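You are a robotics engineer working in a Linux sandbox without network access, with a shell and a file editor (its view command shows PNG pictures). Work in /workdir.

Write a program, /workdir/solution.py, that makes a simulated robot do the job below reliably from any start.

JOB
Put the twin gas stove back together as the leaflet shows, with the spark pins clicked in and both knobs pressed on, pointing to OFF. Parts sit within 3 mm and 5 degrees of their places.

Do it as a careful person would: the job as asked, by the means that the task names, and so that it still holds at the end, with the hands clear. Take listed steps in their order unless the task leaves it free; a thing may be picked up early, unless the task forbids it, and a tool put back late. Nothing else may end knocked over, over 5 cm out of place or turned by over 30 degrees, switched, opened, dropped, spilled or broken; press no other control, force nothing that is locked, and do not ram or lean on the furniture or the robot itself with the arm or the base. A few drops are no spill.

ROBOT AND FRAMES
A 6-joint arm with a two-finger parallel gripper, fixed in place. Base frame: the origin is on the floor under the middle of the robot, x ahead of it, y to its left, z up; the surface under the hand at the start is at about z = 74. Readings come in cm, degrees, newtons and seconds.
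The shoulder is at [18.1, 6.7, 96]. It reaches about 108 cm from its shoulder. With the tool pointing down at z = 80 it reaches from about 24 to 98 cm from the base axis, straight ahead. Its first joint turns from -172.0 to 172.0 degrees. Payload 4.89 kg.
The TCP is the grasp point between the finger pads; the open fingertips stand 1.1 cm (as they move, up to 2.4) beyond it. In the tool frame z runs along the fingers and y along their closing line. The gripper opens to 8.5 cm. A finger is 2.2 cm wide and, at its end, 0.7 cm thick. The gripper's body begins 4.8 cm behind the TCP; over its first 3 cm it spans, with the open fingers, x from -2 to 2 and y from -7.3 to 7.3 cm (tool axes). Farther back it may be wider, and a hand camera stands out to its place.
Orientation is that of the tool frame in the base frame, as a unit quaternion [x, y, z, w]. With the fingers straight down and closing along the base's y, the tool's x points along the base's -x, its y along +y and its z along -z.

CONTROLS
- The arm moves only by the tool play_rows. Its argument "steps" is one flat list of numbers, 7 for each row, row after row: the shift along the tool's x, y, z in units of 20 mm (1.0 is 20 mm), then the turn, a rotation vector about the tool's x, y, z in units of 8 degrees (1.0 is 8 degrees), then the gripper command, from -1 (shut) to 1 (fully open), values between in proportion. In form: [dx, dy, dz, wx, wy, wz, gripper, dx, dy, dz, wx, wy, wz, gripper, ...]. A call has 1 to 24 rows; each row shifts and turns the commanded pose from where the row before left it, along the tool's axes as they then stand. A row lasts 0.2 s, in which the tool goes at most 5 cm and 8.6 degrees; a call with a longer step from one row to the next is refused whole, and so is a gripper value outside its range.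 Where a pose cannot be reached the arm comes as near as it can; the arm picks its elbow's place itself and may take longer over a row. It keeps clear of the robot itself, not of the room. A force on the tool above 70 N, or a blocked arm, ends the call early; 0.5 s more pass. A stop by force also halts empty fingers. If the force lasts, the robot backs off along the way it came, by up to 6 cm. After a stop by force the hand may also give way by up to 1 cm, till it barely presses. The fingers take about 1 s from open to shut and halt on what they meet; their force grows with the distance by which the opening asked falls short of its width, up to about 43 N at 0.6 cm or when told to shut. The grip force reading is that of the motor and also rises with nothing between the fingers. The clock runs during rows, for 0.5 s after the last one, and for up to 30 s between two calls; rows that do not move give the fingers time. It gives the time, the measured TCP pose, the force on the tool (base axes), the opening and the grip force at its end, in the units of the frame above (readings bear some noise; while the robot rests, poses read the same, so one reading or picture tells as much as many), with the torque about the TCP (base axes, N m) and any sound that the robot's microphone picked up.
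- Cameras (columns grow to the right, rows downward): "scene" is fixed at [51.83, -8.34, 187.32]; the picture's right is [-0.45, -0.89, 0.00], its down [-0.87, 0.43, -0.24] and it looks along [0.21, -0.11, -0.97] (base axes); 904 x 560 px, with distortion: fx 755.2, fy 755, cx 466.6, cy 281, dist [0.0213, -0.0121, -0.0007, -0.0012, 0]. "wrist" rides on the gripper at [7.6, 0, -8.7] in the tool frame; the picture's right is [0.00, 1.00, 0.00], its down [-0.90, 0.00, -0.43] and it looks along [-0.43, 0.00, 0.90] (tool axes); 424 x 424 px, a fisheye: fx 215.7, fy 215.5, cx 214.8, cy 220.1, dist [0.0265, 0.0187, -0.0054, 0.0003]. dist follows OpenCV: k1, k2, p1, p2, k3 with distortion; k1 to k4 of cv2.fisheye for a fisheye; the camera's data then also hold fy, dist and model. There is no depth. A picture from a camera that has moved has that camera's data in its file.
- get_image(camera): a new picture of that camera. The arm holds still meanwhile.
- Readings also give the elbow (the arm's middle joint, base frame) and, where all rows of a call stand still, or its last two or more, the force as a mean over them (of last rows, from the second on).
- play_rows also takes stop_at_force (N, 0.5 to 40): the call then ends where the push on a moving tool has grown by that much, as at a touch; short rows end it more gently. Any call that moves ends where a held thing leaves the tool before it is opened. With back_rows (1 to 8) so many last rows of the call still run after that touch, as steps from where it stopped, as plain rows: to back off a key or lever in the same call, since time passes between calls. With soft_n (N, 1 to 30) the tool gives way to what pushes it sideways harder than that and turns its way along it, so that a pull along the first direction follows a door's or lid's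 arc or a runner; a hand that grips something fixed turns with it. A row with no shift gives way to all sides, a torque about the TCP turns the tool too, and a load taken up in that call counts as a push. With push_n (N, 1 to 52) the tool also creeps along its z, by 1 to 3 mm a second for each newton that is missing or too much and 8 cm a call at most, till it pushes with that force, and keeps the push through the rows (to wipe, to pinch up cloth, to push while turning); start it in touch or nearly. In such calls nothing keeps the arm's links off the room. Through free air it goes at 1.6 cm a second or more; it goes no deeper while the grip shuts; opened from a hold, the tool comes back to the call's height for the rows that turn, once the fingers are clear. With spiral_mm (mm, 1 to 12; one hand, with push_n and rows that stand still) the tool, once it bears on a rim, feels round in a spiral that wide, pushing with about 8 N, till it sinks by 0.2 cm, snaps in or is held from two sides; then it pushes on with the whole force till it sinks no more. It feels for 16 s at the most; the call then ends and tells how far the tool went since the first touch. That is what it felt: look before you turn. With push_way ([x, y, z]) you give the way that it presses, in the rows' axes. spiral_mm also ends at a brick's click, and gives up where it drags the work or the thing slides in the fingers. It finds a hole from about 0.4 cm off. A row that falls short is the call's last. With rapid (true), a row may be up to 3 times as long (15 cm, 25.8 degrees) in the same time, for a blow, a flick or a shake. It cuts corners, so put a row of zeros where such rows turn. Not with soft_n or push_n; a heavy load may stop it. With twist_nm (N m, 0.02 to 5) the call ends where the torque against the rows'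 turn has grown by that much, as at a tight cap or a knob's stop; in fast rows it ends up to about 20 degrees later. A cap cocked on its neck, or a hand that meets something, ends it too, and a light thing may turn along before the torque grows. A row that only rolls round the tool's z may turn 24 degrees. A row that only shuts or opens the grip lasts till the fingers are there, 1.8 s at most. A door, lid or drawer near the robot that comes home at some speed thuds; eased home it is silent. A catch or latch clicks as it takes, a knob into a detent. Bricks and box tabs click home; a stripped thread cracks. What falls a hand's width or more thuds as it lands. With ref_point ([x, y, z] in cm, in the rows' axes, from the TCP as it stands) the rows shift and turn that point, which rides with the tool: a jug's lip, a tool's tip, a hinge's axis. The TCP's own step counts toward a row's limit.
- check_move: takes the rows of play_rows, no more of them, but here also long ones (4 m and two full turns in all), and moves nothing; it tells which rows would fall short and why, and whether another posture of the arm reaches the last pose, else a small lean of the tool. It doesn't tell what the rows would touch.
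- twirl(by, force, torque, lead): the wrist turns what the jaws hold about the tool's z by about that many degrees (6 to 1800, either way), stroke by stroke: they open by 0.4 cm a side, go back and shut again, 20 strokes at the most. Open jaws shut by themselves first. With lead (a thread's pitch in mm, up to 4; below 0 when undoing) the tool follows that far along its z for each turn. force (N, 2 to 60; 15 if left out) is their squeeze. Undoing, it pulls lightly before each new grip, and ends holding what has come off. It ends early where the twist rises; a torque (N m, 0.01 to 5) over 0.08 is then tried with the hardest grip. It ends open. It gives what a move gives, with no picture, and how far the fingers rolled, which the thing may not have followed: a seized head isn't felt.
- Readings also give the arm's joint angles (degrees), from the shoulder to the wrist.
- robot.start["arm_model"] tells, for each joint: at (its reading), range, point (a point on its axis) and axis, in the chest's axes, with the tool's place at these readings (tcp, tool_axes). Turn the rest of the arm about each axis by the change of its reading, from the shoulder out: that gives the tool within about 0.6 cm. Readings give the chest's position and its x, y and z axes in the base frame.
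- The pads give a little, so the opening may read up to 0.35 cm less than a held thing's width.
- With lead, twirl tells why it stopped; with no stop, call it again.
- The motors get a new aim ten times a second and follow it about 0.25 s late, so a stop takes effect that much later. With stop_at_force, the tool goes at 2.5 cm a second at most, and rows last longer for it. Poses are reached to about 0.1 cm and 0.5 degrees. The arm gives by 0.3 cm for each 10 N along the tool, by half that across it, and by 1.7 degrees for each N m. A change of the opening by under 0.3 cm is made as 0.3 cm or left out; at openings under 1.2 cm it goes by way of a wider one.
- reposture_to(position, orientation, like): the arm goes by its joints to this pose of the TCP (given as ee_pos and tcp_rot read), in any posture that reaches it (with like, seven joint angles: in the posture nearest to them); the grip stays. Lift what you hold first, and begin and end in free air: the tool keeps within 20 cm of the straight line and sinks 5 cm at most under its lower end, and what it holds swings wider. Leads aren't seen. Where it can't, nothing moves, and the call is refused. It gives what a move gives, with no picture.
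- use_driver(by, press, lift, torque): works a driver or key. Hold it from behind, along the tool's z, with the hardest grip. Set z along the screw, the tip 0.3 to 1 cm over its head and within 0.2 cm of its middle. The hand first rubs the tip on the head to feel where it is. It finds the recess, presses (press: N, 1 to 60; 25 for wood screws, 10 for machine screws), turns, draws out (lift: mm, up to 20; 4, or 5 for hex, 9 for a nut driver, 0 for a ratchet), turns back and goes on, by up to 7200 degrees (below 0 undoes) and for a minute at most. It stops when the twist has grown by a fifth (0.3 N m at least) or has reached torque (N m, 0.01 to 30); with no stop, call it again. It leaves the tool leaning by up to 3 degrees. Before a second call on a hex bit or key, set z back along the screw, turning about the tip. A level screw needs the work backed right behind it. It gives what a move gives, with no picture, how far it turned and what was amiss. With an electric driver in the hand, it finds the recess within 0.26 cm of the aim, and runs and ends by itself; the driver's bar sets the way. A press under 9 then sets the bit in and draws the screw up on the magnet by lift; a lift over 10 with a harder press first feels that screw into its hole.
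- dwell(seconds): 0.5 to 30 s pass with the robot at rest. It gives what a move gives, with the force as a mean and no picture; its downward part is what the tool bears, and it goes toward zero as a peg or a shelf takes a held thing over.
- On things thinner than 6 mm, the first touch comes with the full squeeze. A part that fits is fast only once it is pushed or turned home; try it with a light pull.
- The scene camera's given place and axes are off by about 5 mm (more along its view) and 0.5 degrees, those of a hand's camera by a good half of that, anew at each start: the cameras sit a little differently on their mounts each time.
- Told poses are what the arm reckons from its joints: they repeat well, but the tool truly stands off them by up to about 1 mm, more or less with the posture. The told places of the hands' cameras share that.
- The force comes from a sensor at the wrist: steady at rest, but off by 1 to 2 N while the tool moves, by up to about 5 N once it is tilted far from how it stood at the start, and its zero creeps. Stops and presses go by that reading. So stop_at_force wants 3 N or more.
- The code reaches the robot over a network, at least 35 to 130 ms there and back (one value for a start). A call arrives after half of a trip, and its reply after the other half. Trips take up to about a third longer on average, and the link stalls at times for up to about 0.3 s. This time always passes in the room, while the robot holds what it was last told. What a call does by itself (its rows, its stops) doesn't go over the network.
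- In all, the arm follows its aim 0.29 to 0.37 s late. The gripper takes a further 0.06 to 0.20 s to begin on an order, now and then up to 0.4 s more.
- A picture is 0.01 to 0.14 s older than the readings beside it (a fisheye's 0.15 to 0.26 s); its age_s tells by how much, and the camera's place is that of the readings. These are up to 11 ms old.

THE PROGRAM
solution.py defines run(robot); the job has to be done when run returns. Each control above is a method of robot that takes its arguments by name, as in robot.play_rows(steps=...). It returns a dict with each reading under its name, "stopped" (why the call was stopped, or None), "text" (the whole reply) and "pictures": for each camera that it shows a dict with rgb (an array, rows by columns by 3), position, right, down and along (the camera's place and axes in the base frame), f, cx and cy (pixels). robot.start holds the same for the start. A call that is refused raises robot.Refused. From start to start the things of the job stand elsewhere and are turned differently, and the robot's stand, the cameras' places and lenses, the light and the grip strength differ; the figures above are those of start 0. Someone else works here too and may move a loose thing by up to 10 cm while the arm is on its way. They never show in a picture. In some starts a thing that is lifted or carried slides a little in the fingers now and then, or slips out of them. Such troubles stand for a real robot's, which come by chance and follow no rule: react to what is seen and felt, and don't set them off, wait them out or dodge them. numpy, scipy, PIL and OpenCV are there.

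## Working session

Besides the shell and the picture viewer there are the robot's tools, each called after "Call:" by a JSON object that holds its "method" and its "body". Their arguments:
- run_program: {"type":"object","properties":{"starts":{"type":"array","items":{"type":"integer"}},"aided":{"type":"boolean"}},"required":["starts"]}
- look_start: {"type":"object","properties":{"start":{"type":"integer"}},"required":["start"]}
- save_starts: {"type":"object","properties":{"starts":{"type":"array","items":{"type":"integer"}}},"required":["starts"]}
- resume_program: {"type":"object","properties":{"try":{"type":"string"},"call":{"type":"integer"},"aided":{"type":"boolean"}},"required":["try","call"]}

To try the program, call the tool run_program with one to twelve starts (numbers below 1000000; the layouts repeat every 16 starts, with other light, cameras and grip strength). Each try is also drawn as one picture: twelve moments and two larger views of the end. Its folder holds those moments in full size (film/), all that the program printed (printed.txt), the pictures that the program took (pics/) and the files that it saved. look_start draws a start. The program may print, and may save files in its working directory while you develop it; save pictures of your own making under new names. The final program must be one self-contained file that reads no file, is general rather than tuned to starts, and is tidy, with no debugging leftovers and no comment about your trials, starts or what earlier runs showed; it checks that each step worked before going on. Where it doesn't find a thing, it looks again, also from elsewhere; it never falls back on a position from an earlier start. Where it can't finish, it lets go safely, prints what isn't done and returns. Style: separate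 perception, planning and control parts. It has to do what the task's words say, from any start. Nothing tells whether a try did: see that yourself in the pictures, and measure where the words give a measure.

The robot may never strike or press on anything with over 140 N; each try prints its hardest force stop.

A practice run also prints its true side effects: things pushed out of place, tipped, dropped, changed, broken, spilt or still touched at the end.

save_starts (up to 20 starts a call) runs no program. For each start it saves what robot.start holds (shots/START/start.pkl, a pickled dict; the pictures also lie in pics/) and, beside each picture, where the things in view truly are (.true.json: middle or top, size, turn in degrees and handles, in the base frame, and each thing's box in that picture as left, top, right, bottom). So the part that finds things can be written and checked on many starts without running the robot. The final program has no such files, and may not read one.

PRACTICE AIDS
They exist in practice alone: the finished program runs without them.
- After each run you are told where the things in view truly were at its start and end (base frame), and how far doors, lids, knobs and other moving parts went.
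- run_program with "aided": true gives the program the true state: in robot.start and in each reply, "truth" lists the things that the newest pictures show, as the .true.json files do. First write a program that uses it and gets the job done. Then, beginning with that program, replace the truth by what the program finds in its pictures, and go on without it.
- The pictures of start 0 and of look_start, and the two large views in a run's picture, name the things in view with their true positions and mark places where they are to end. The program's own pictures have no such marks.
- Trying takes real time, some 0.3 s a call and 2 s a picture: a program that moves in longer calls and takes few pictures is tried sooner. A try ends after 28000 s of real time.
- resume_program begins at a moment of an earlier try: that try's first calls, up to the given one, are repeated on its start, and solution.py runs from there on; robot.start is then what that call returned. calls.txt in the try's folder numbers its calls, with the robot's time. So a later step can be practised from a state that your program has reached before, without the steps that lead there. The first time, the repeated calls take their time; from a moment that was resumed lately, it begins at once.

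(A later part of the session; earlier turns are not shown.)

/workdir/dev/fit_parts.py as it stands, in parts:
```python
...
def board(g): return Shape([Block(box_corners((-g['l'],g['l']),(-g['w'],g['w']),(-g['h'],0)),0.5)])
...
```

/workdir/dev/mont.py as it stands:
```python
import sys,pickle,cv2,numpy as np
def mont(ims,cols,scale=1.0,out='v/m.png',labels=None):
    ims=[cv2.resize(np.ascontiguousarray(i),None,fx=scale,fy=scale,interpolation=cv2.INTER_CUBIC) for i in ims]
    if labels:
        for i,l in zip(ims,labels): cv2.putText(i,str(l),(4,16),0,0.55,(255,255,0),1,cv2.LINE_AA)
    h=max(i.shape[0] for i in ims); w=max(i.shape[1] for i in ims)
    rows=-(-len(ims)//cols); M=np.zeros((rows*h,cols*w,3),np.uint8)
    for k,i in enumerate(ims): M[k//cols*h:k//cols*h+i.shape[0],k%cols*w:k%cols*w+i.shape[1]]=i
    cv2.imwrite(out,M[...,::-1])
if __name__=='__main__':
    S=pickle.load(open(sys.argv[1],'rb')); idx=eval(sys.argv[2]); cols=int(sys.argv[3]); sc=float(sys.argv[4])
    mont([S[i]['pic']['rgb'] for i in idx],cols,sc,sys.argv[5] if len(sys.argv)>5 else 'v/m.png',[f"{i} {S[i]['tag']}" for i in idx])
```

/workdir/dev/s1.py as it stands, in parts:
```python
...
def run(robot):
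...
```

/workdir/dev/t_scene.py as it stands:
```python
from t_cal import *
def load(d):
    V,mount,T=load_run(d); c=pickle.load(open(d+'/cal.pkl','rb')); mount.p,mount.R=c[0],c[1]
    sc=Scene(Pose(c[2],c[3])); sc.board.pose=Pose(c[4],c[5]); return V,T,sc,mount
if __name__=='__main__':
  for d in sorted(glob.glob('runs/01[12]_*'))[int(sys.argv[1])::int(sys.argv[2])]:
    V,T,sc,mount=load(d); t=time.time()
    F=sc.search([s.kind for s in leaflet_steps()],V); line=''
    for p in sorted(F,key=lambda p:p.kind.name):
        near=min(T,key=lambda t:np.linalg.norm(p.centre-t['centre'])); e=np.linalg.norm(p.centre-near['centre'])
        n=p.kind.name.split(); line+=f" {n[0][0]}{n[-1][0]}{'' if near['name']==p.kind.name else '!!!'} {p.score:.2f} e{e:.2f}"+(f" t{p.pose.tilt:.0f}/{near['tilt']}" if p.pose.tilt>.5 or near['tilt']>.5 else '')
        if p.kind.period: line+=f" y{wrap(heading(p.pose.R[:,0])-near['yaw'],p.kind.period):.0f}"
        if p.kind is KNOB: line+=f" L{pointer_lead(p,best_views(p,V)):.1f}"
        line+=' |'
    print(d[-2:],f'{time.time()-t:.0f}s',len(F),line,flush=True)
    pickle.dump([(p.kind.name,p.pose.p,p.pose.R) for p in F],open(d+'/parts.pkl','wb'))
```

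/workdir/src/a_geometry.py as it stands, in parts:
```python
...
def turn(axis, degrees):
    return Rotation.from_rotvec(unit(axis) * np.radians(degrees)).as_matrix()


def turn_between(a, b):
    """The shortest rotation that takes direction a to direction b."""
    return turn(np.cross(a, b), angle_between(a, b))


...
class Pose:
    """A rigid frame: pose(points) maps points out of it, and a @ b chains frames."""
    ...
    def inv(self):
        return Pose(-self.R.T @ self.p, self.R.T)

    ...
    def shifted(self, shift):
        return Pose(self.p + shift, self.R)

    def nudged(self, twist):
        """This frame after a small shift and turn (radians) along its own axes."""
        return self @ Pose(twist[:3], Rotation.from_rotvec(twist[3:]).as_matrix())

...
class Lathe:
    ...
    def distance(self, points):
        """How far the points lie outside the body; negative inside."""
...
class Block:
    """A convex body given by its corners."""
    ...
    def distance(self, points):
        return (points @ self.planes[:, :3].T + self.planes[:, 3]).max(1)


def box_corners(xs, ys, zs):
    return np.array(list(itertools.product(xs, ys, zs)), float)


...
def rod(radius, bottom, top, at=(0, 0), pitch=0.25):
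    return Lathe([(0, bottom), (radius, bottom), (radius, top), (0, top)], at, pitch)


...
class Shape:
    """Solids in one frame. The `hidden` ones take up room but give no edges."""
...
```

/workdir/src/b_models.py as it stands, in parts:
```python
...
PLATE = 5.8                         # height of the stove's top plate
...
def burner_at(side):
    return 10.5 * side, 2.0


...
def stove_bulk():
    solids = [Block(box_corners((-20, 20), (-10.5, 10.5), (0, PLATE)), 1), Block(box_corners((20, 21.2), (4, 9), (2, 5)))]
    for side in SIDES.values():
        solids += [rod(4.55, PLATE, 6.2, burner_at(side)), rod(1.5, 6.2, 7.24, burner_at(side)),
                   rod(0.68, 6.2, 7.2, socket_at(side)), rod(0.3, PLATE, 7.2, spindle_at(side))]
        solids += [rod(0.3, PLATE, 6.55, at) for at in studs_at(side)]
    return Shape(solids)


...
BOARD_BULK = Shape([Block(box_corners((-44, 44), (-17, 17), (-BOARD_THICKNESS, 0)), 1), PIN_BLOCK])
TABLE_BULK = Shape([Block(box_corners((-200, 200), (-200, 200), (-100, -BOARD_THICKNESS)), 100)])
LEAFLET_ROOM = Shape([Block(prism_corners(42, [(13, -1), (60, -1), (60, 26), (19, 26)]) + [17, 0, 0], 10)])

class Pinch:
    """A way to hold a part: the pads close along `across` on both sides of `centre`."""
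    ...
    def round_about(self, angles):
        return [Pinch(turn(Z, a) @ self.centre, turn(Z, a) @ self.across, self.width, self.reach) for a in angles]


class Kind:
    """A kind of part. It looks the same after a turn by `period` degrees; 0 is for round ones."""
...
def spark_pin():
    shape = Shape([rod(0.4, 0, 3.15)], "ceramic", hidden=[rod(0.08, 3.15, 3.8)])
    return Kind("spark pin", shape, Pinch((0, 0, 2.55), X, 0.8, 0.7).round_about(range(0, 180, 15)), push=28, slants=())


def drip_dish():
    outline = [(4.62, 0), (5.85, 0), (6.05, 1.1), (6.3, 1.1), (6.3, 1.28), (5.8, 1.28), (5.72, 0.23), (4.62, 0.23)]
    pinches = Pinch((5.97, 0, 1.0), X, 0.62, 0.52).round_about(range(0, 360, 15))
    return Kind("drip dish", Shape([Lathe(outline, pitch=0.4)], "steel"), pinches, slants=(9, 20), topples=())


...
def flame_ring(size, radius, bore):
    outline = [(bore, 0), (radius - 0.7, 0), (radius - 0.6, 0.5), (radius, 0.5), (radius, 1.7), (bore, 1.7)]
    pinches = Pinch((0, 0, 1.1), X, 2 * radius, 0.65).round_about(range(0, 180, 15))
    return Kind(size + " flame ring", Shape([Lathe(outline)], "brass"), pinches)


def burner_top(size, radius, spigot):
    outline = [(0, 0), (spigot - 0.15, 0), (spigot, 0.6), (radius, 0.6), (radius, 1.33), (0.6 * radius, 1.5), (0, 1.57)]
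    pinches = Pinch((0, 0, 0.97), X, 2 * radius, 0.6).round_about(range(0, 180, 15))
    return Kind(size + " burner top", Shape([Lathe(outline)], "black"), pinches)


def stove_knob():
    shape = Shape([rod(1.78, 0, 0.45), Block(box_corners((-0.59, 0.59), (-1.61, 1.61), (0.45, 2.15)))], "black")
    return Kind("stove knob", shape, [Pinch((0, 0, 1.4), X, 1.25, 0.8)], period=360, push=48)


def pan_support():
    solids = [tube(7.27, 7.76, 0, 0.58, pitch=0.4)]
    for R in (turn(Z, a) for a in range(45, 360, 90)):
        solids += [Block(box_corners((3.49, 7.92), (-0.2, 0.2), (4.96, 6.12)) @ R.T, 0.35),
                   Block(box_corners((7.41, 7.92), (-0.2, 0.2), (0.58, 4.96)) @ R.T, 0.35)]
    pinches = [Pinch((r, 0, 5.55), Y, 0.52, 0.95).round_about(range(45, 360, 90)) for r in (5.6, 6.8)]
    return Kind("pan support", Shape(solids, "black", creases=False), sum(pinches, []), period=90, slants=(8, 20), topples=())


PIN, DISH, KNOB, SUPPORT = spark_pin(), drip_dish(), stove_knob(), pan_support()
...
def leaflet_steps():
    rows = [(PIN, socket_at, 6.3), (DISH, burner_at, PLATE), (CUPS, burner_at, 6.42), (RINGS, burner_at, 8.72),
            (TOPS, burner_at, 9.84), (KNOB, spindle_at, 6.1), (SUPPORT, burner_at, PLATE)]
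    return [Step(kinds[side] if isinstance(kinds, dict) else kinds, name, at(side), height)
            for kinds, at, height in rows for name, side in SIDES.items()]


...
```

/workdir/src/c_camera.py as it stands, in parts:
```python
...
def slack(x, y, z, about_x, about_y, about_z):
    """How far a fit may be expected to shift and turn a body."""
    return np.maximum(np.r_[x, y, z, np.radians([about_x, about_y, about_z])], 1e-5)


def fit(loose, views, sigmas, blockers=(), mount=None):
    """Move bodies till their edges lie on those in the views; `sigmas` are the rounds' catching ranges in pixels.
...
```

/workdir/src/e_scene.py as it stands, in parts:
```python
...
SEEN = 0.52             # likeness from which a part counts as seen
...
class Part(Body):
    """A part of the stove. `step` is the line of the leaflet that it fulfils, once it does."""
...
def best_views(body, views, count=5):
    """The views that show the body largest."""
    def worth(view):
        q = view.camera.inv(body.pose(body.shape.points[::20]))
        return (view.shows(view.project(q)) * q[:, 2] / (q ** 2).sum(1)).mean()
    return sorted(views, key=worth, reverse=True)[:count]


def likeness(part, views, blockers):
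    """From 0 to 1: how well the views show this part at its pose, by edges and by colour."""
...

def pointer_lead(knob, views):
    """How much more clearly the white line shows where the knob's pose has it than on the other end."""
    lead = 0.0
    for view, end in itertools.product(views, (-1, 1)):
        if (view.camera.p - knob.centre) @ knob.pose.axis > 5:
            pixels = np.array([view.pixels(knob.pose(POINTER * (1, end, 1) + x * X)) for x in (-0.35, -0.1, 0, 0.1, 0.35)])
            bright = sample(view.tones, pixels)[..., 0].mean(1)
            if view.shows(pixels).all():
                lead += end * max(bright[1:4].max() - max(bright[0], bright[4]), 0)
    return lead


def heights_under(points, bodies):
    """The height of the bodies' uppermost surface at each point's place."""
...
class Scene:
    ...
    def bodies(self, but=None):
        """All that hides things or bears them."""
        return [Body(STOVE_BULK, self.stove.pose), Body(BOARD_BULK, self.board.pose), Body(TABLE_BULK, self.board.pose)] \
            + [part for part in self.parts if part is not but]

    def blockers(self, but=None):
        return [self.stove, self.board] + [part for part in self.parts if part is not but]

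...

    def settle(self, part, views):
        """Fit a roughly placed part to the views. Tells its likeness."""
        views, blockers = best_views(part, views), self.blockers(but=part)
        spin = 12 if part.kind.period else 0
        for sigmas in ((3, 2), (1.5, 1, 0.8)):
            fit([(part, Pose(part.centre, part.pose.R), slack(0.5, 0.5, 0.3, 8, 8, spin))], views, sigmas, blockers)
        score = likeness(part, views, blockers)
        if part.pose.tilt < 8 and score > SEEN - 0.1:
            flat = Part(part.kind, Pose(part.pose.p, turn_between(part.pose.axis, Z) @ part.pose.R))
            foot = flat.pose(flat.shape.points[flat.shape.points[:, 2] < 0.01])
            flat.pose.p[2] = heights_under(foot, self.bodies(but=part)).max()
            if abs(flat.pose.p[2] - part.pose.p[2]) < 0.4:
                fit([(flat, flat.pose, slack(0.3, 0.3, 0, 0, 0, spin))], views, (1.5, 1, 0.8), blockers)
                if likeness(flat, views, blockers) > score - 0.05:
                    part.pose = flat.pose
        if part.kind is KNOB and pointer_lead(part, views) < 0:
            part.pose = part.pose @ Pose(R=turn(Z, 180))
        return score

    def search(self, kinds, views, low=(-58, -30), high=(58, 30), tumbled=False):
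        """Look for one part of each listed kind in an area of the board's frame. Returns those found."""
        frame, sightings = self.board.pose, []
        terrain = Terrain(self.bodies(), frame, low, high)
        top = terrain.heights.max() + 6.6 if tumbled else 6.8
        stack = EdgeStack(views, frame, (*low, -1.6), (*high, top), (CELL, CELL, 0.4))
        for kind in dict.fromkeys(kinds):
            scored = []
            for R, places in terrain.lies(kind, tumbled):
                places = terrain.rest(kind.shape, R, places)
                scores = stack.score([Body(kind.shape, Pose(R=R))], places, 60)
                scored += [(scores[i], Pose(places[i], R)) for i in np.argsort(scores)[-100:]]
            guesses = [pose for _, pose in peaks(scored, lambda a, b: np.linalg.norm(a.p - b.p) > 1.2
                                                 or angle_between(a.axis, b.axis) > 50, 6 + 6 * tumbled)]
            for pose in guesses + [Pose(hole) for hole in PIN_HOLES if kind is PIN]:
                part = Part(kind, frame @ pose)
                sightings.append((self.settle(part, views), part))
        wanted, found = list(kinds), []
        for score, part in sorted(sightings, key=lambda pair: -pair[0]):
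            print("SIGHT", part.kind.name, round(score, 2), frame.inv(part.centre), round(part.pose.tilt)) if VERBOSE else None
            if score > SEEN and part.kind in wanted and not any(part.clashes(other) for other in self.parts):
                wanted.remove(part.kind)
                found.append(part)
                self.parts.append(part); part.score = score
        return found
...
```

View /workdir/v/p1.png

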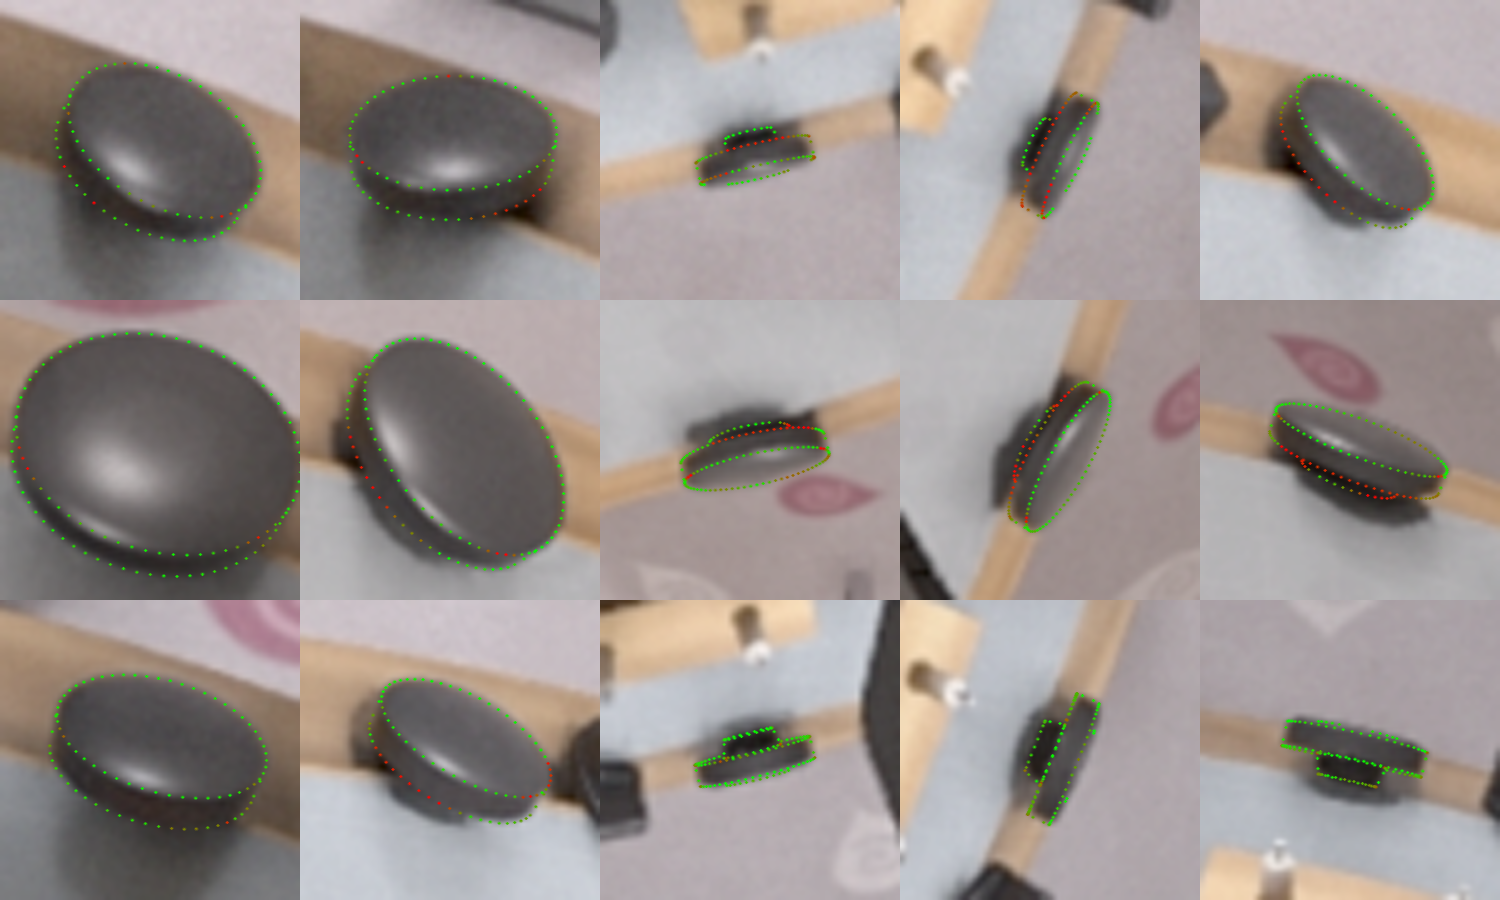

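```bash
cd /workdir && cat > dev/t_hand.py <<'E'
from lib import *
KN={s.kind.name:s.kind for s in leaflet_steps()}
for d in ('runs/010_start8','runs/009_start8','runs/008_start8'):
  S=pickle.load(open(d+'/shots.pkl','rb')); ims=[]; lab=[]
  for i,s in enumerate(S):
    if s['tag'] in ('held','hover') :
        T=[t for t in s['truth'] if t['name'] in KN]; t=min(T,key=lambda t:np.linalg.norm(t['centre']-s['p']))
        H=Pose(s['p'],s['R']); print(d[-10:],i,s['tag'],t['name'],H.inv(t['centre']),t['tilt'],t['yaw'],s['opening'])
        ims.append(s['pic']['rgb']); lab.append(f"{i} {s['tag']}")
  if d.endswith('010_start8'): mont(ims[1::2],4,.95,'v/a.png',lab[1::2])
E
rm -f v/a.png; python dev/t_hand.py
```

```text
010_start8 0 held drip dish [ 0.07 -5.88  2.79] 6 130.0 0.6
010_start8 1 hover drip dish [ 0.06 -5.85  2.77] 7 130.0 0.6
010_start8 4 held drip dish [ 0.06 -5.84  2.79] 6 -135.0 0.65
010_start8 5 hover drip dish [-0.05 -5.85  2.85] 7 -135.0 0.65
010_start8 9 held large burner cup [-0.07  0.01  2.06] 0 45.0 5.8
010_start8 10 hover large burner cup [-0.05 -0.02  1.98] 0 0.0 5.8
010_start8 13 held small burner cup [ 0.07 -0.06  2.33] 0 -135.0 4.39
010_start8 14 hover small burner cup [ 0.09 -0.01  2.34] 0 -105.0 4.39
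010_start8 17 held large flame ring [-0.09 -0.02  1.72] 0 -135.0 5.8
010_start8 18 hover large flame ring [-0.03 -0.01  1.73] 0 135.0 5.8
010_start8 21 held small flame ring [0.01 0.   2.16] 0 -113.0 4.37
010_start8 22 hover small flame ring [-0.09  0.04  2.13] 1 157.0 4.37
010_start8 25 held large burner top [ 0.09 -0.03  1.77] 0 167.0 5.33
010_start8 26 hover large burner top [-0.02 -0.03  1.78] 0 78.0 5.33
010_start8 29 held small burner top [0.1  0.02 2.  ] 0 11.0 3.92
010_start8 30 hover small burner top [ 0.09 -0.06  2.02] 0 -79.0 3.92
010_start8 33 held stove knob [0.   0.06 1.92] 0 -135.0 1.27
010_start8 34 hover stove knob [ 0.02 -0.08  1.9 ] 0 -135.0 1.27
010_start8 38 held stove knob [-0.2  -0.01  1.87] 0 2.0 1.27
010_start8 39 hover stove knob [-0.22  0.01  1.97] 0 -135.0 1.27
010_start8 43 held pan support [-5.61 -0.03  3.98] 0 -43.0 0.53
010_start8 44 hover pan support [-5.63 -0.    4.01] 0 -45.0 0.53
010_start8 47 held pan support [-4.31  0.02  5.19] 0 -57.0 0.53
010_start8 48 hover pan support [-4.31 -0.    5.2 ] 0 -45.0 0.53
008_start8 1 held spark pin [-0.   -0.03  2.32] 1 -135.0 0.79
008_start8 2 hover spark pin [-0.01 -0.03  2.32] 1 -135.0 0.79
008_start8 6 held spark pin [-0.17 -0.03  1.94] 0 -135.0 0.79
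008_start8 7 hover spark pin [-0.18 -0.03  1.92] 0 -135.0 0.79
```

View /workdir/v/a.png

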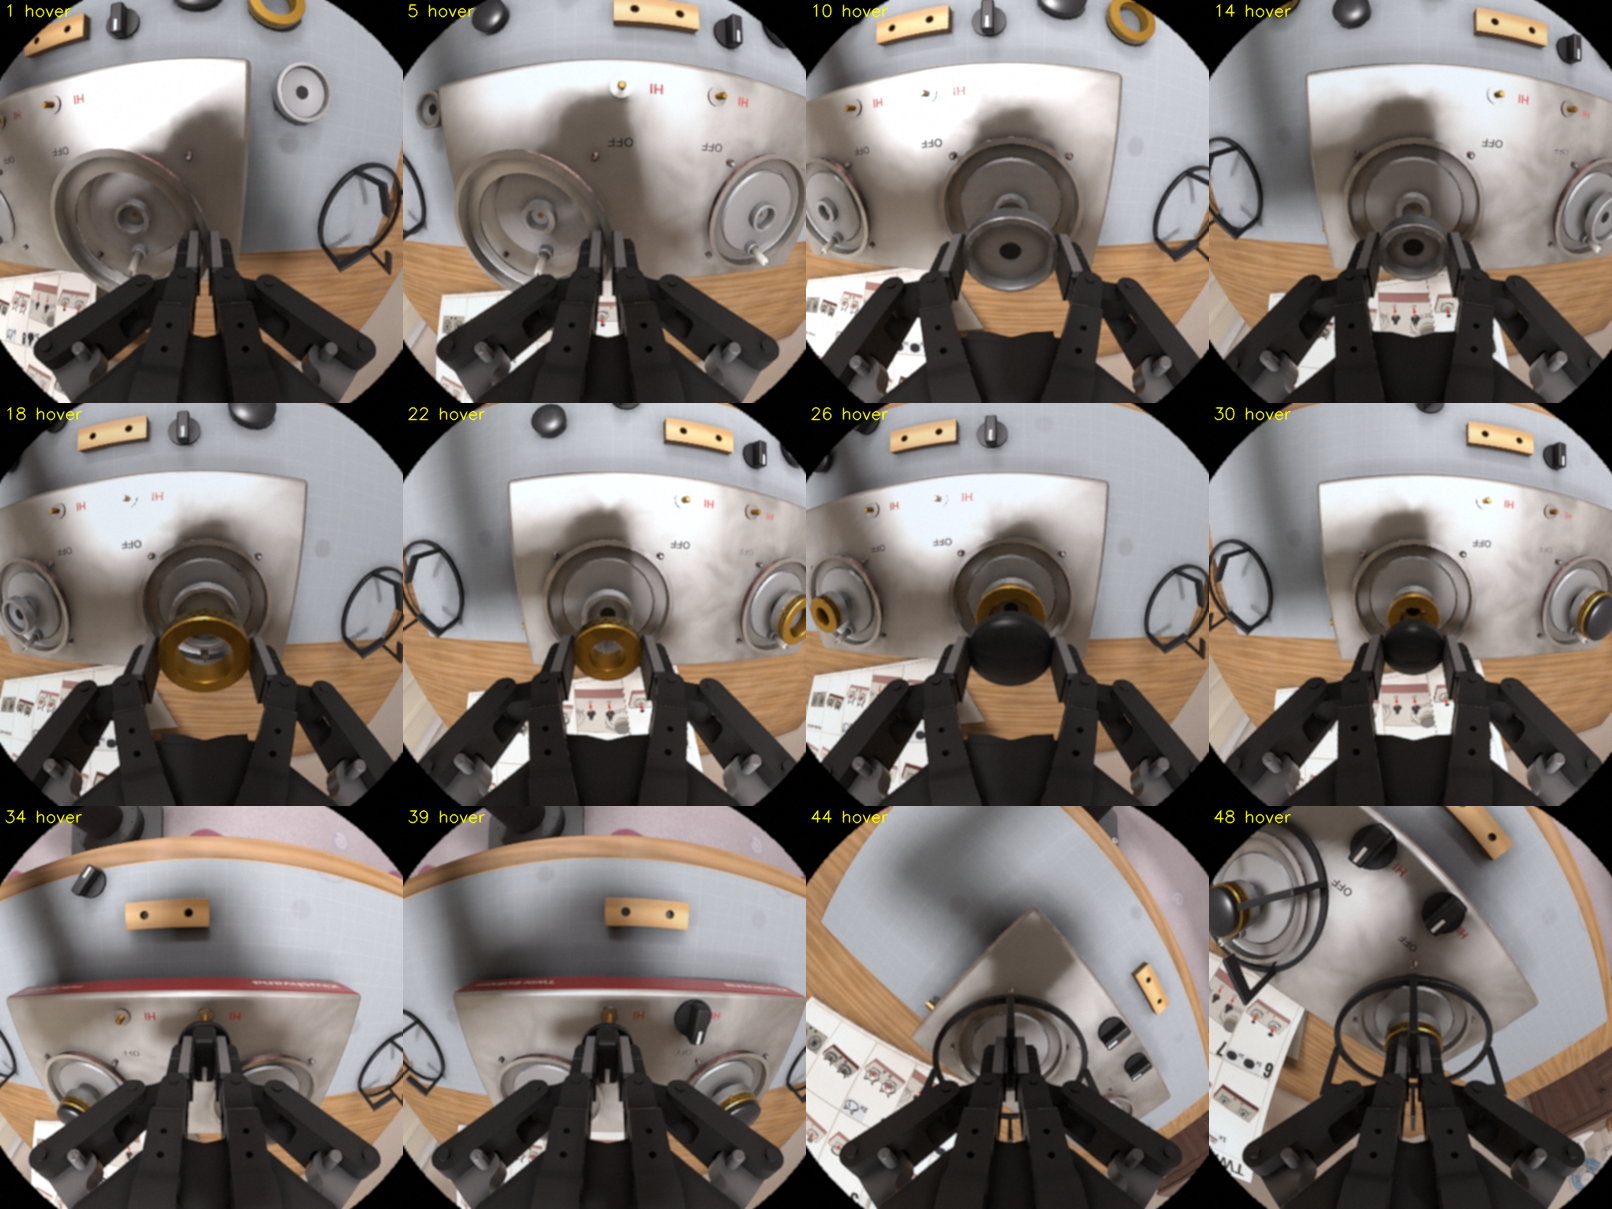

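```bash
cd /workdir && python - <<'E'
s=open('/workdir/src/b_models.py').read()
s=s.replace('rod(4.55, PLATE, 6.2, burner_at(side)), rod(1.5, 6.2, 7.24, burner_at(side)),\n                   rod(0.68, 6.2, 7.2,','rod(4.55, PLATE, 6.08, burner_at(side)), rod(1.5, PLATE, 7.24, burner_at(side)),\n                   rod(0.68, PLATE, 7.2,')
s=s.replace('''LEAFLET_ROOM =''','''PARTS_ROOM = Shape([Block(box_corners((-58, 58), (-30, 30), (-1, 6.2)), 10)])
LEAFLET_ROOM =''')
s=s.replace('Pinch((0, 0, 2.55), X, 0.8, 0.7)','Pinch((0, 0, 2.5), X, 0.8, 0.72)')
s=s.replace('Pinch((5.97, 0, 1.0), X, 0.62, 0.52)','Pinch((5.97, 0, 0.95), turn(Y, 6) @ X, 0.62, 0.42)')
s=s.replace('Pinch((0, 0, 1.1), X, 2 * radius, 0.65)','Pinch((0, 0, 1.1), X, 2 * radius, 0.42)')
s=s.replace('Pinch((0, 0, 0.97), X, 2 * radius, 0.6)','Pinch((0, 0, 0.97), X, 2 * radius, 0.34)')
s=s.replace('Pinch((0, 0, 1.4), X, 1.25, 0.8)','Pinch((0, 0, 1.4), X, 1.25, 0.75)')
s=s.replace('''    pinches = [Pinch((r, 0, 5.55), Y, 0.52, 0.95).round_about(range(45, 360, 90)) for r in (5.6, 6.8)]
    return Kind("pan support", Shape(solids, "black", creases=False), sum(pinches, []),''','''    pinches = Pinch((5.0, 0, 5.55), Y, 0.52, 1.3).round_about(range(45, 360, 90))
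    return Kind("pan support", Shape(solids, "black", creases=False), pinches,''')
open('/workdir/src/b_models.py','w').write(s)

s=open('/workdir/src/e_scene.py').read()
a=s.index('    def settle(self'); b=s.index('    def search(self')
s=s[:a]+'''    def sunk(self, part):
        """How deep the part would lie in the board or the table."""
        points = self.board.pose.inv(part.pose(part.shape.points))
        return max(-BOARD_BULK.solids[0].distance(points).min(), -TABLE_BULK.distance(points).min(), 0)

    def levelled(self, part, views):
        """The best reading of the part as standing upright."""
        pose = Pose(part.centre, turn_between(part.pose.axis, Z) @ part.pose.R) @ Pose(-part.shape.centre)
        ground = heights_under(pose(part.shape.points[part.shape.points[:, 2] < 0.01]), self.bodies(but=part)).max()
        if part.kind is PIN and ground - self.board.pose.p[2] < 1.5 and ground > pose.p[2] + 0.6:
            ground = self.board.pose.p[2]
        pose.p[2] = ground
        room = slack(0.4, 0.4, 0, 0, 0, 12 * bool(part.kind.period))
        return best_reading(part.kind, [pose], Pose(part.shape.centre), room, views, self.blockers(but=part))

    def settle(self, part, views):
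        """Fit a roughly placed loose part to the views. Tells its likeness."""
        views, pivot = best_views(part, views), Pose(part.shape.centre)
        room, rock = slack(0.5, 0.5, 0.5, 10, 10, 12 * bool(part.kind.period)), min(0.2, 0.5 / part.kind.width)
        twists = [np.zeros(6)] + [size * np.eye(6)[k] for k, size in ((2, 0.4), (3, rock), (3, -rock), (4, rock), (4, -rock))]

        def reading(starts):
            return best_reading(part.kind, starts, pivot, room, views, self.blockers(but=part),
                                doubt=lambda guess: 0.4 * max(self.sunk(guess) - 0.15, 0))

        score, part.pose = reading([part.pose])
        level_score, level_pose = self.levelled(part, views) if part.pose.tilt < 12 and score > 0.35 else (0, None)
        if score > 0.35 and level_score < max(score - 0.04, SEEN + 0.08):
            for _ in range(2):
                lifted = part.pose.shifted(self.sunk(part) * Z)
                score, part.pose = reading([(lifted @ pivot).nudged(twist) @ pivot.inv for twist in twists])
        if level_score > max(score - 0.04, 0):
            score, part.pose = level_score, level_pose
        if part.kind is KNOB and pointer_lead(part, views) < 0:
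            part.pose = part.pose @ Pose(R=turn(Z, 180))
        return score

'''+s[b:]
s=s.replace('''def pointer_lead(''','''def best_reading(kind, starts, pivot, room, views, blockers, doubt=lambda part: 0):
    """Fit a part from each of several poses, with this slack about a frame of its own. Tells the best likeness and pose."""
    readings = []
    for start in starts:
        part = Part(kind, start)
        fit([(part, start @ pivot, room)], views, (2.5, 1.7, 1.1, 0.8), blockers)
        readings.append((likeness(part, views, blockers) - doubt(part), part.pose))
    return max(readings, key=lambda reading: reading[0])


def pointer_lead(''')
open('/workdir/src/e_scene.py','w').write(s)
E
(python dev/t_scene.py 0 2 &  python dev/t_scene.py 1 2; wait)
```

```text
16 46s 14  dd 0.70 e0.06 | dd 0.64 e0.03 | lc 0.60 e0.04 | lt 0.77 e0.12 | lr 0.76 e0.05 | ps 0.84 e0.13 y0 | ps 0.79 e0.12 y0 | sc 0.68 e0.06 | st 0.74 e0.15 | sr 0.70 e0.08 | sp 0.71 e0.20 t4/0 | sp 0.70 e0.10 | sk 0.71 e0.10 y1 L3.9 | sk 0.70 e0.10 y-1 L2.8 |
17 51s 14  dd 0.71 e0.14 | dd 0.69 e0.14 | lc 0.64 e0.08 | lt 0.75 e0.11 | lr 0.78 e0.15 t1/0 | ps 0.86 e0.17 t7/7 y0 | ps 0.81 e0.18 y0 | sc 0.72 e0.11 | st 0.81 e0.13 | sr 0.74 e0.12 | sp 0.73 e0.09 | sp 0.64 e0.08 | sk 0.72 e0.12 y1 L4.0 | sk 0.70 e0.07 y-1 L3.1 |
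19 49s 14  dd 0.73 e0.03 | dd 0.68 e0.15 t10/10 | lc 0.60 e0.03 t1/0 | lt 0.74 e0.13 t32/32 | lr 0.79 e0.08 | ps 0.83 e0.09 y0 | ps 0.80 e0.10 y0 | sc 0.70 e0.04 | st 0.69 e0.10 | sr 0.76 e0.02 | sp 0.69 e0.10 | sp 0.64 e0.11 | sk 0.73 e0.08 y-1 L3.4 | sk 0.72 e0.13 y1 L2.2 |
20 48s 14  dd 0.71 e0.03 | dd 0.64 e0.06 t9/9 | lc 0.63 e0.05 | lt 0.72 e0.09 | lr 0.76 e0.08 | ps 0.83 e0.14 t7/7 y1 | ps 0.80 e0.12 y0 | sc 0.71 e0.04 | st 0.78 e0.09 | sr 0.70 e0.08 | sp 0.70 e0.09 | sp 0.69 e0.09 | sk 0.75 e0.08 y0 L2.5 | sk 0.73 e0.12 y1 L3.2 |
21 53s 14  dd 0.69 e0.10 | dd 0.69 e0.15 | lc 0.60 e0.10 | lt 0.82 e0.18 | lr 0.74 e0.11 | ps 0.85 e0.19 t7/6 y0 | ps 0.80 e0.17 y0 | sc 0.71 e0.06 t1/0 | st 0.73 e0.11 t42/42 | sr 0.71 e0.09 | sp 0.69 e0.17 | sp 0.66 e0.16 | sk 0.69 e0.22 t30/31 y2 L1.5 | sk 0.69 e0.22 t31/32 y1 L1.2 |
22 52s 14  dd 0.71 e0.05 | dd 0.69 e0.08 t9/9 | lc 0.66 e0.04 t1/0 | lt 0.73 e0.09 | lr 0.75 e0.08 | ps 0.87 e0.17 t6/6 y-0 | ps 0.80 e0.12 y0 | sc 0.71 e0.07 | st 0.73 e0.10 | sr 0.75 e0.07 | sp 0.75 e0.08 | sp 0.70 e0.05 | sk 0.73 e0.07 y-0 L3.1 | sk 0.72 e0.07 y1 L3.7 |
23 46s 14  dd 0.71 e0.07 | dd 0.67 e0.17 t9/9 | lc 0.69 e0.15 | lt 0.81 e0.18 | lr 0.77 e0.10 | ps 0.83 e0.25 y-0 | ps 0.80 e0.17 y0 | sc 0.72 e0.11 | st 0.76 e0.16 | sr 0.73 e0.11 | sp 0.70 e0.23 t3/0 | sp 0.68 e0.13 | sk 0.73 e0.09 y1 L4.2 | sk 0.70 e0.14 t28/28 y-0 L3.2 |
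25 53s 13  dd 0.66 e0.06 | dd 0.64 e0.07 | lc 0.58 e0.02 t2/0 | lt 0.72 e0.09 | lr 0.74 e0.11 t1/0 | ps 0.83 e0.05 y0 | ps 0.78 e0.06 y-0 | sc 0.65 e0.05 | st 0.71 e0.07 t39/40 | sr 0.67 e0.16 t30/30 | sp 0.71 e0.05 | sp 0.64 e0.08 | sk 0.68 e0.04 y1 L4.0 |
26 53s 13  dd 0.70 e0.07 | dd 0.64 e0.12 t9/9 | lc 0.67 e0.09 | lt 0.78 e0.09 | lr 0.73 e0.19 t1/0 | ps 0.81 e0.18 t8/8 y0 | ps 0.79 e0.15 y0 | sc 0.69 e0.11 | st 0.77 e0.10 | sr 0.72 e0.11 | sp 0.72 e0.07 | sp 0.69 e0.19 t3/0 | sk 0.71 e0.12 y2 L3.4 |
27 44s 14  dd 0.67 e0.05 | dd 0.66 e0.03 | lc 0.62 e0.04 | lt 0.71 e0.16 t31/31 | lr 0.73 e0.12 t1/0 | ps 0.84 e0.10 y0 | ps 0.79 e0.09 y0 | sc 0.68 e0.03 | st 0.78 e0.11 | sr 0.70 e0.07 t34/33 | sp 0.68 e0.09 | sp 0.66 e0.11 | sk 0.69 e0.04 y-1 L3.0 | sk 0.67 e0.09 y-0 L3.9 |
29 51s 14  dd 0.70 e0.17 | dd 0.68 e0.11 | lc 0.61 e0.21 t1/0 | lt 0.79 e0.06 | lr 0.77 e0.08 t1/0 | ps 0.83 e0.16 y-1 | ps 0.78 e0.18 y-0 | sc 0.69 e0.09 | st 0.80 e0.10 t48/48 | sr 0.72 e0.13 | sp 0.73 e0.15 | sp 0.70 e0.18 t4/0 | sk 0.72 e0.08 t25/26 y-1 L2.2 | sk 0.70 e0.07 y-1 L3.3 |
28 56s 14  dd 0.70 e0.09 | dd 0.64 e0.02 | lc 0.67 e0.05 | lt 0.81 e0.10 | lr 0.75 e0.05 | ps 0.80 e0.07 t7/7 y0 | ps 0.78 e0.11 y0 | sc 0.69 e0.06 | st 0.74 e0.16 t34/35 | sr 0.71 e0.06 t2/0 | sp 0.71 e0.18 t4/0 | sp 0.66 e0.08 | sk 0.70 e0.10 y0 L3.0 | sk 0.67 e0.06 t26/26 y1 L3.6 |
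31 50s 14  dd 0.72 e0.04 | dd 0.68 e0.08 | lc 0.64 e0.05 t1/0 | lt 0.77 e0.09 | lr 0.74 e0.07 | ps 0.83 e0.07 y0 | ps 0.80 e0.05 y0 | sc 0.70 e0.05 | st 0.69 e0.06 | sr 0.72 e0.06 | sp 0.71 e0.11 | sp 0.68 e0.17 t6/0 | sk 0.72 e0.05 y0 L4.3 | sk 0.70 e0.09 t30/30 y1 L1.8 |
30 52s 14  dd 0.71 e0.03 | dd 0.70 e0.05 | lc 0.63 e0.06 | lt 0.80 e0.14 | lr 0.75 e0.03 | ps 0.84 e0.07 t8/8 y0 | ps 0.81 e0.08 y0 | sc 0.75 e0.01 | st 0.76 e0.11 | sr 0.73 e0.03 | sp 0.74 e0.15 t5/0 | sp 0.72 e0.07 | sk 0.78 e0.04 y-0 L3.7 | sk 0.75 e0.11 y-1 L3.9 |
```

```bash
cd /workdir && cat > dev/t_prof.py <<'E'
from t_scene import *
import lib,cProfile,pstats
V,T,sc,mount=load('runs/012_start25'); lib.VERBOSE=True
cProfile.run("F=sc.search([s.kind for s in leaflet_steps()],V)",'/tmp/prof')
pstats.Stats('/tmp/prof').sort_stats('cumtime').print_stats(28)
E
python dev/t_prof.py | grep -v "SIGHT.* 0\.[0-3]" | cut -c1-150
```

```text
SIGHT pan support 0.83 [-33.92  12.07   3.06] 0
SIGHT pan support 0.83 [-33.92  12.07   3.06] 0
SIGHT pan support 0.83 [-33.92  12.07   3.06] 0
SIGHT pan support 0.78 [37.69  7.45  3.06] 0
SIGHT pan support 0.78 [37.69  7.45  3.06] 0
SIGHT pan support 0.78 [37.69  7.45  3.06] 0
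SIGHT large flame ring 0.74 [-23.51 -12.45   0.72] 1
SIGHT large burner top 0.72 [-15.89 -15.85   0.75] 0
SIGHT spark pin 0.71 [  2.2  -10.98   1.9 ] 0
SIGHT stove knob 0.68 [ -8.19 -10.44   1.07] 0
SIGHT drip dish 0.66 [ 37.6  -12.83   0.64] 0
SIGHT drip dish 0.66 [ 37.6  -12.83   0.64] 0
SIGHT drip dish 0.66 [ 37.6  -12.83   0.64] 0
SIGHT small burner cup 0.65 [24.46 -2.95  1.43] 0
SIGHT spark pin 0.64 [ -2.21 -11.     1.9 ] 0
SIGHT drip dish 0.64 [-37.84  -7.86   0.64] 0
SIGHT large burner cup 0.58 [-24.49  -4.41   1.39] 2
SIGHT large burner cup 0.57 [-24.51  -4.46   1.43] 0
SIGHT spark pin 0.51 [43.99  3.58  0.92] 27
SIGHT stove knob 0.5 [  2.54 -17.3    1.07] 0
SIGHT small burner top 0.43 [  2.49 -17.64  -0.15] 17
SIGHT stove knob 0.42 [  2.51 -16.65   1.41] 42
SIGHT spark pin 0.42 [ 36.54 -23.27   0.77] 0
SIGHT small flame ring 0.41 [-23.95 -11.94   0.85] 0
SIGHT small flame ring 0.41 [-23.18 -11.92   1.09] 16
SIGHT stove knob -0.1 [ -4.01 -18.33  -0.53] 44
Wed Dec 30 20:35:19 2026    /tmp/prof

         10223235 function calls (10212685 primitive calls) in 55.255 seconds

   Ordered by: cumulative time
   List reduced from 283 to 28 due to restriction <28>

   ncalls  tottime  percall  cumtime  percall filename:lineno(function)
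        1    0.000    0.000   55.256   55.256 {built-in method builtins.exec}
        1    0.018    0.018   55.256   55.256 <string>:1(<module>)
        1    0.120    0.120   55.237   55.237 /workdir/src/e_scene.py:175(search)
       62    0.003    0.000   36.017    0.581 /workdir/src/e_scene.py:153(settle)
      108    0.013    0.000   35.698    0.331 /workdir/src/e_scene.py:43(best_reading)
     7140    0.971    0.000   33.274    0.005 /workdir/src/c_camera.py:102(__init__)
       88    0.001    0.000   32.415    0.368 /workdir/src/e_scene.py:159(reading)
    19812    0.338    0.000   29.738    0.002 /workdir/src/a_geometry.py:218(blocks)
    14847    0.350    0.000   27.005    0.002 /workdir/src/c_camera.py:90(hides)
    86943   16.264    0.000   26.542    0.000 /workdir/src/a_geometry.py:131(blocks)
      238    0.416    0.002   24.671    0.104 /workdir/src/c_camera.py:171(fit)
  1191654   12.291    0.000   12.291    0.000 {method 'reduce' of 'numpy.ufunc' objects}
      238    0.015    0.000   10.963    0.046 /workdir/src/e_scene.py:32(likeness)
   940966    0.484    0.000    9.883    0.000 {method 'sum' of 'numpy.ndarray' objects}
        1    1.145    1.145    8.021    8.021 /workdir/src/d_search.py:11(__init__)
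      330    3.555    0.011    6.573    0.020 /workdir/src/d_search.py:30(_plane_votes)
     7766    0.518    0.000    6.296    0.001 /workdir/src/a_geometry.py:224(seen_from)
       21    0.032    0.002    5.507    0.262 /workdir/src/e_scene.py:65(heights_under)
      238    0.006    0.000    5.454    0.023 /workdir/src/c_camera.py:160(agreement)
        1    0.001    0.001    5.357    5.357 /workdir/src/e_scene.py:77(__init__)
       20    0.001    0.000    3.486    0.174 /workdir/src/e_scene.py:143(levelled)
     7140    1.127    0.000    3.204    0.000 /workdir/src/c_camera.py:123(_find_edges)
      626    3.036    0.005    3.162    0.005 /workdir/src/e_scene.py:87(rest)
    25552    1.151    0.000    2.569    0.000 /workdir/src/a_geometry.py:180(blocks)
     8242    0.188    0.000    2.045    0.000 {built-in method builtins.sum}
      626    0.338    0.001    1.992    0.003 /workdir/src/d_search.py:40(score)
```

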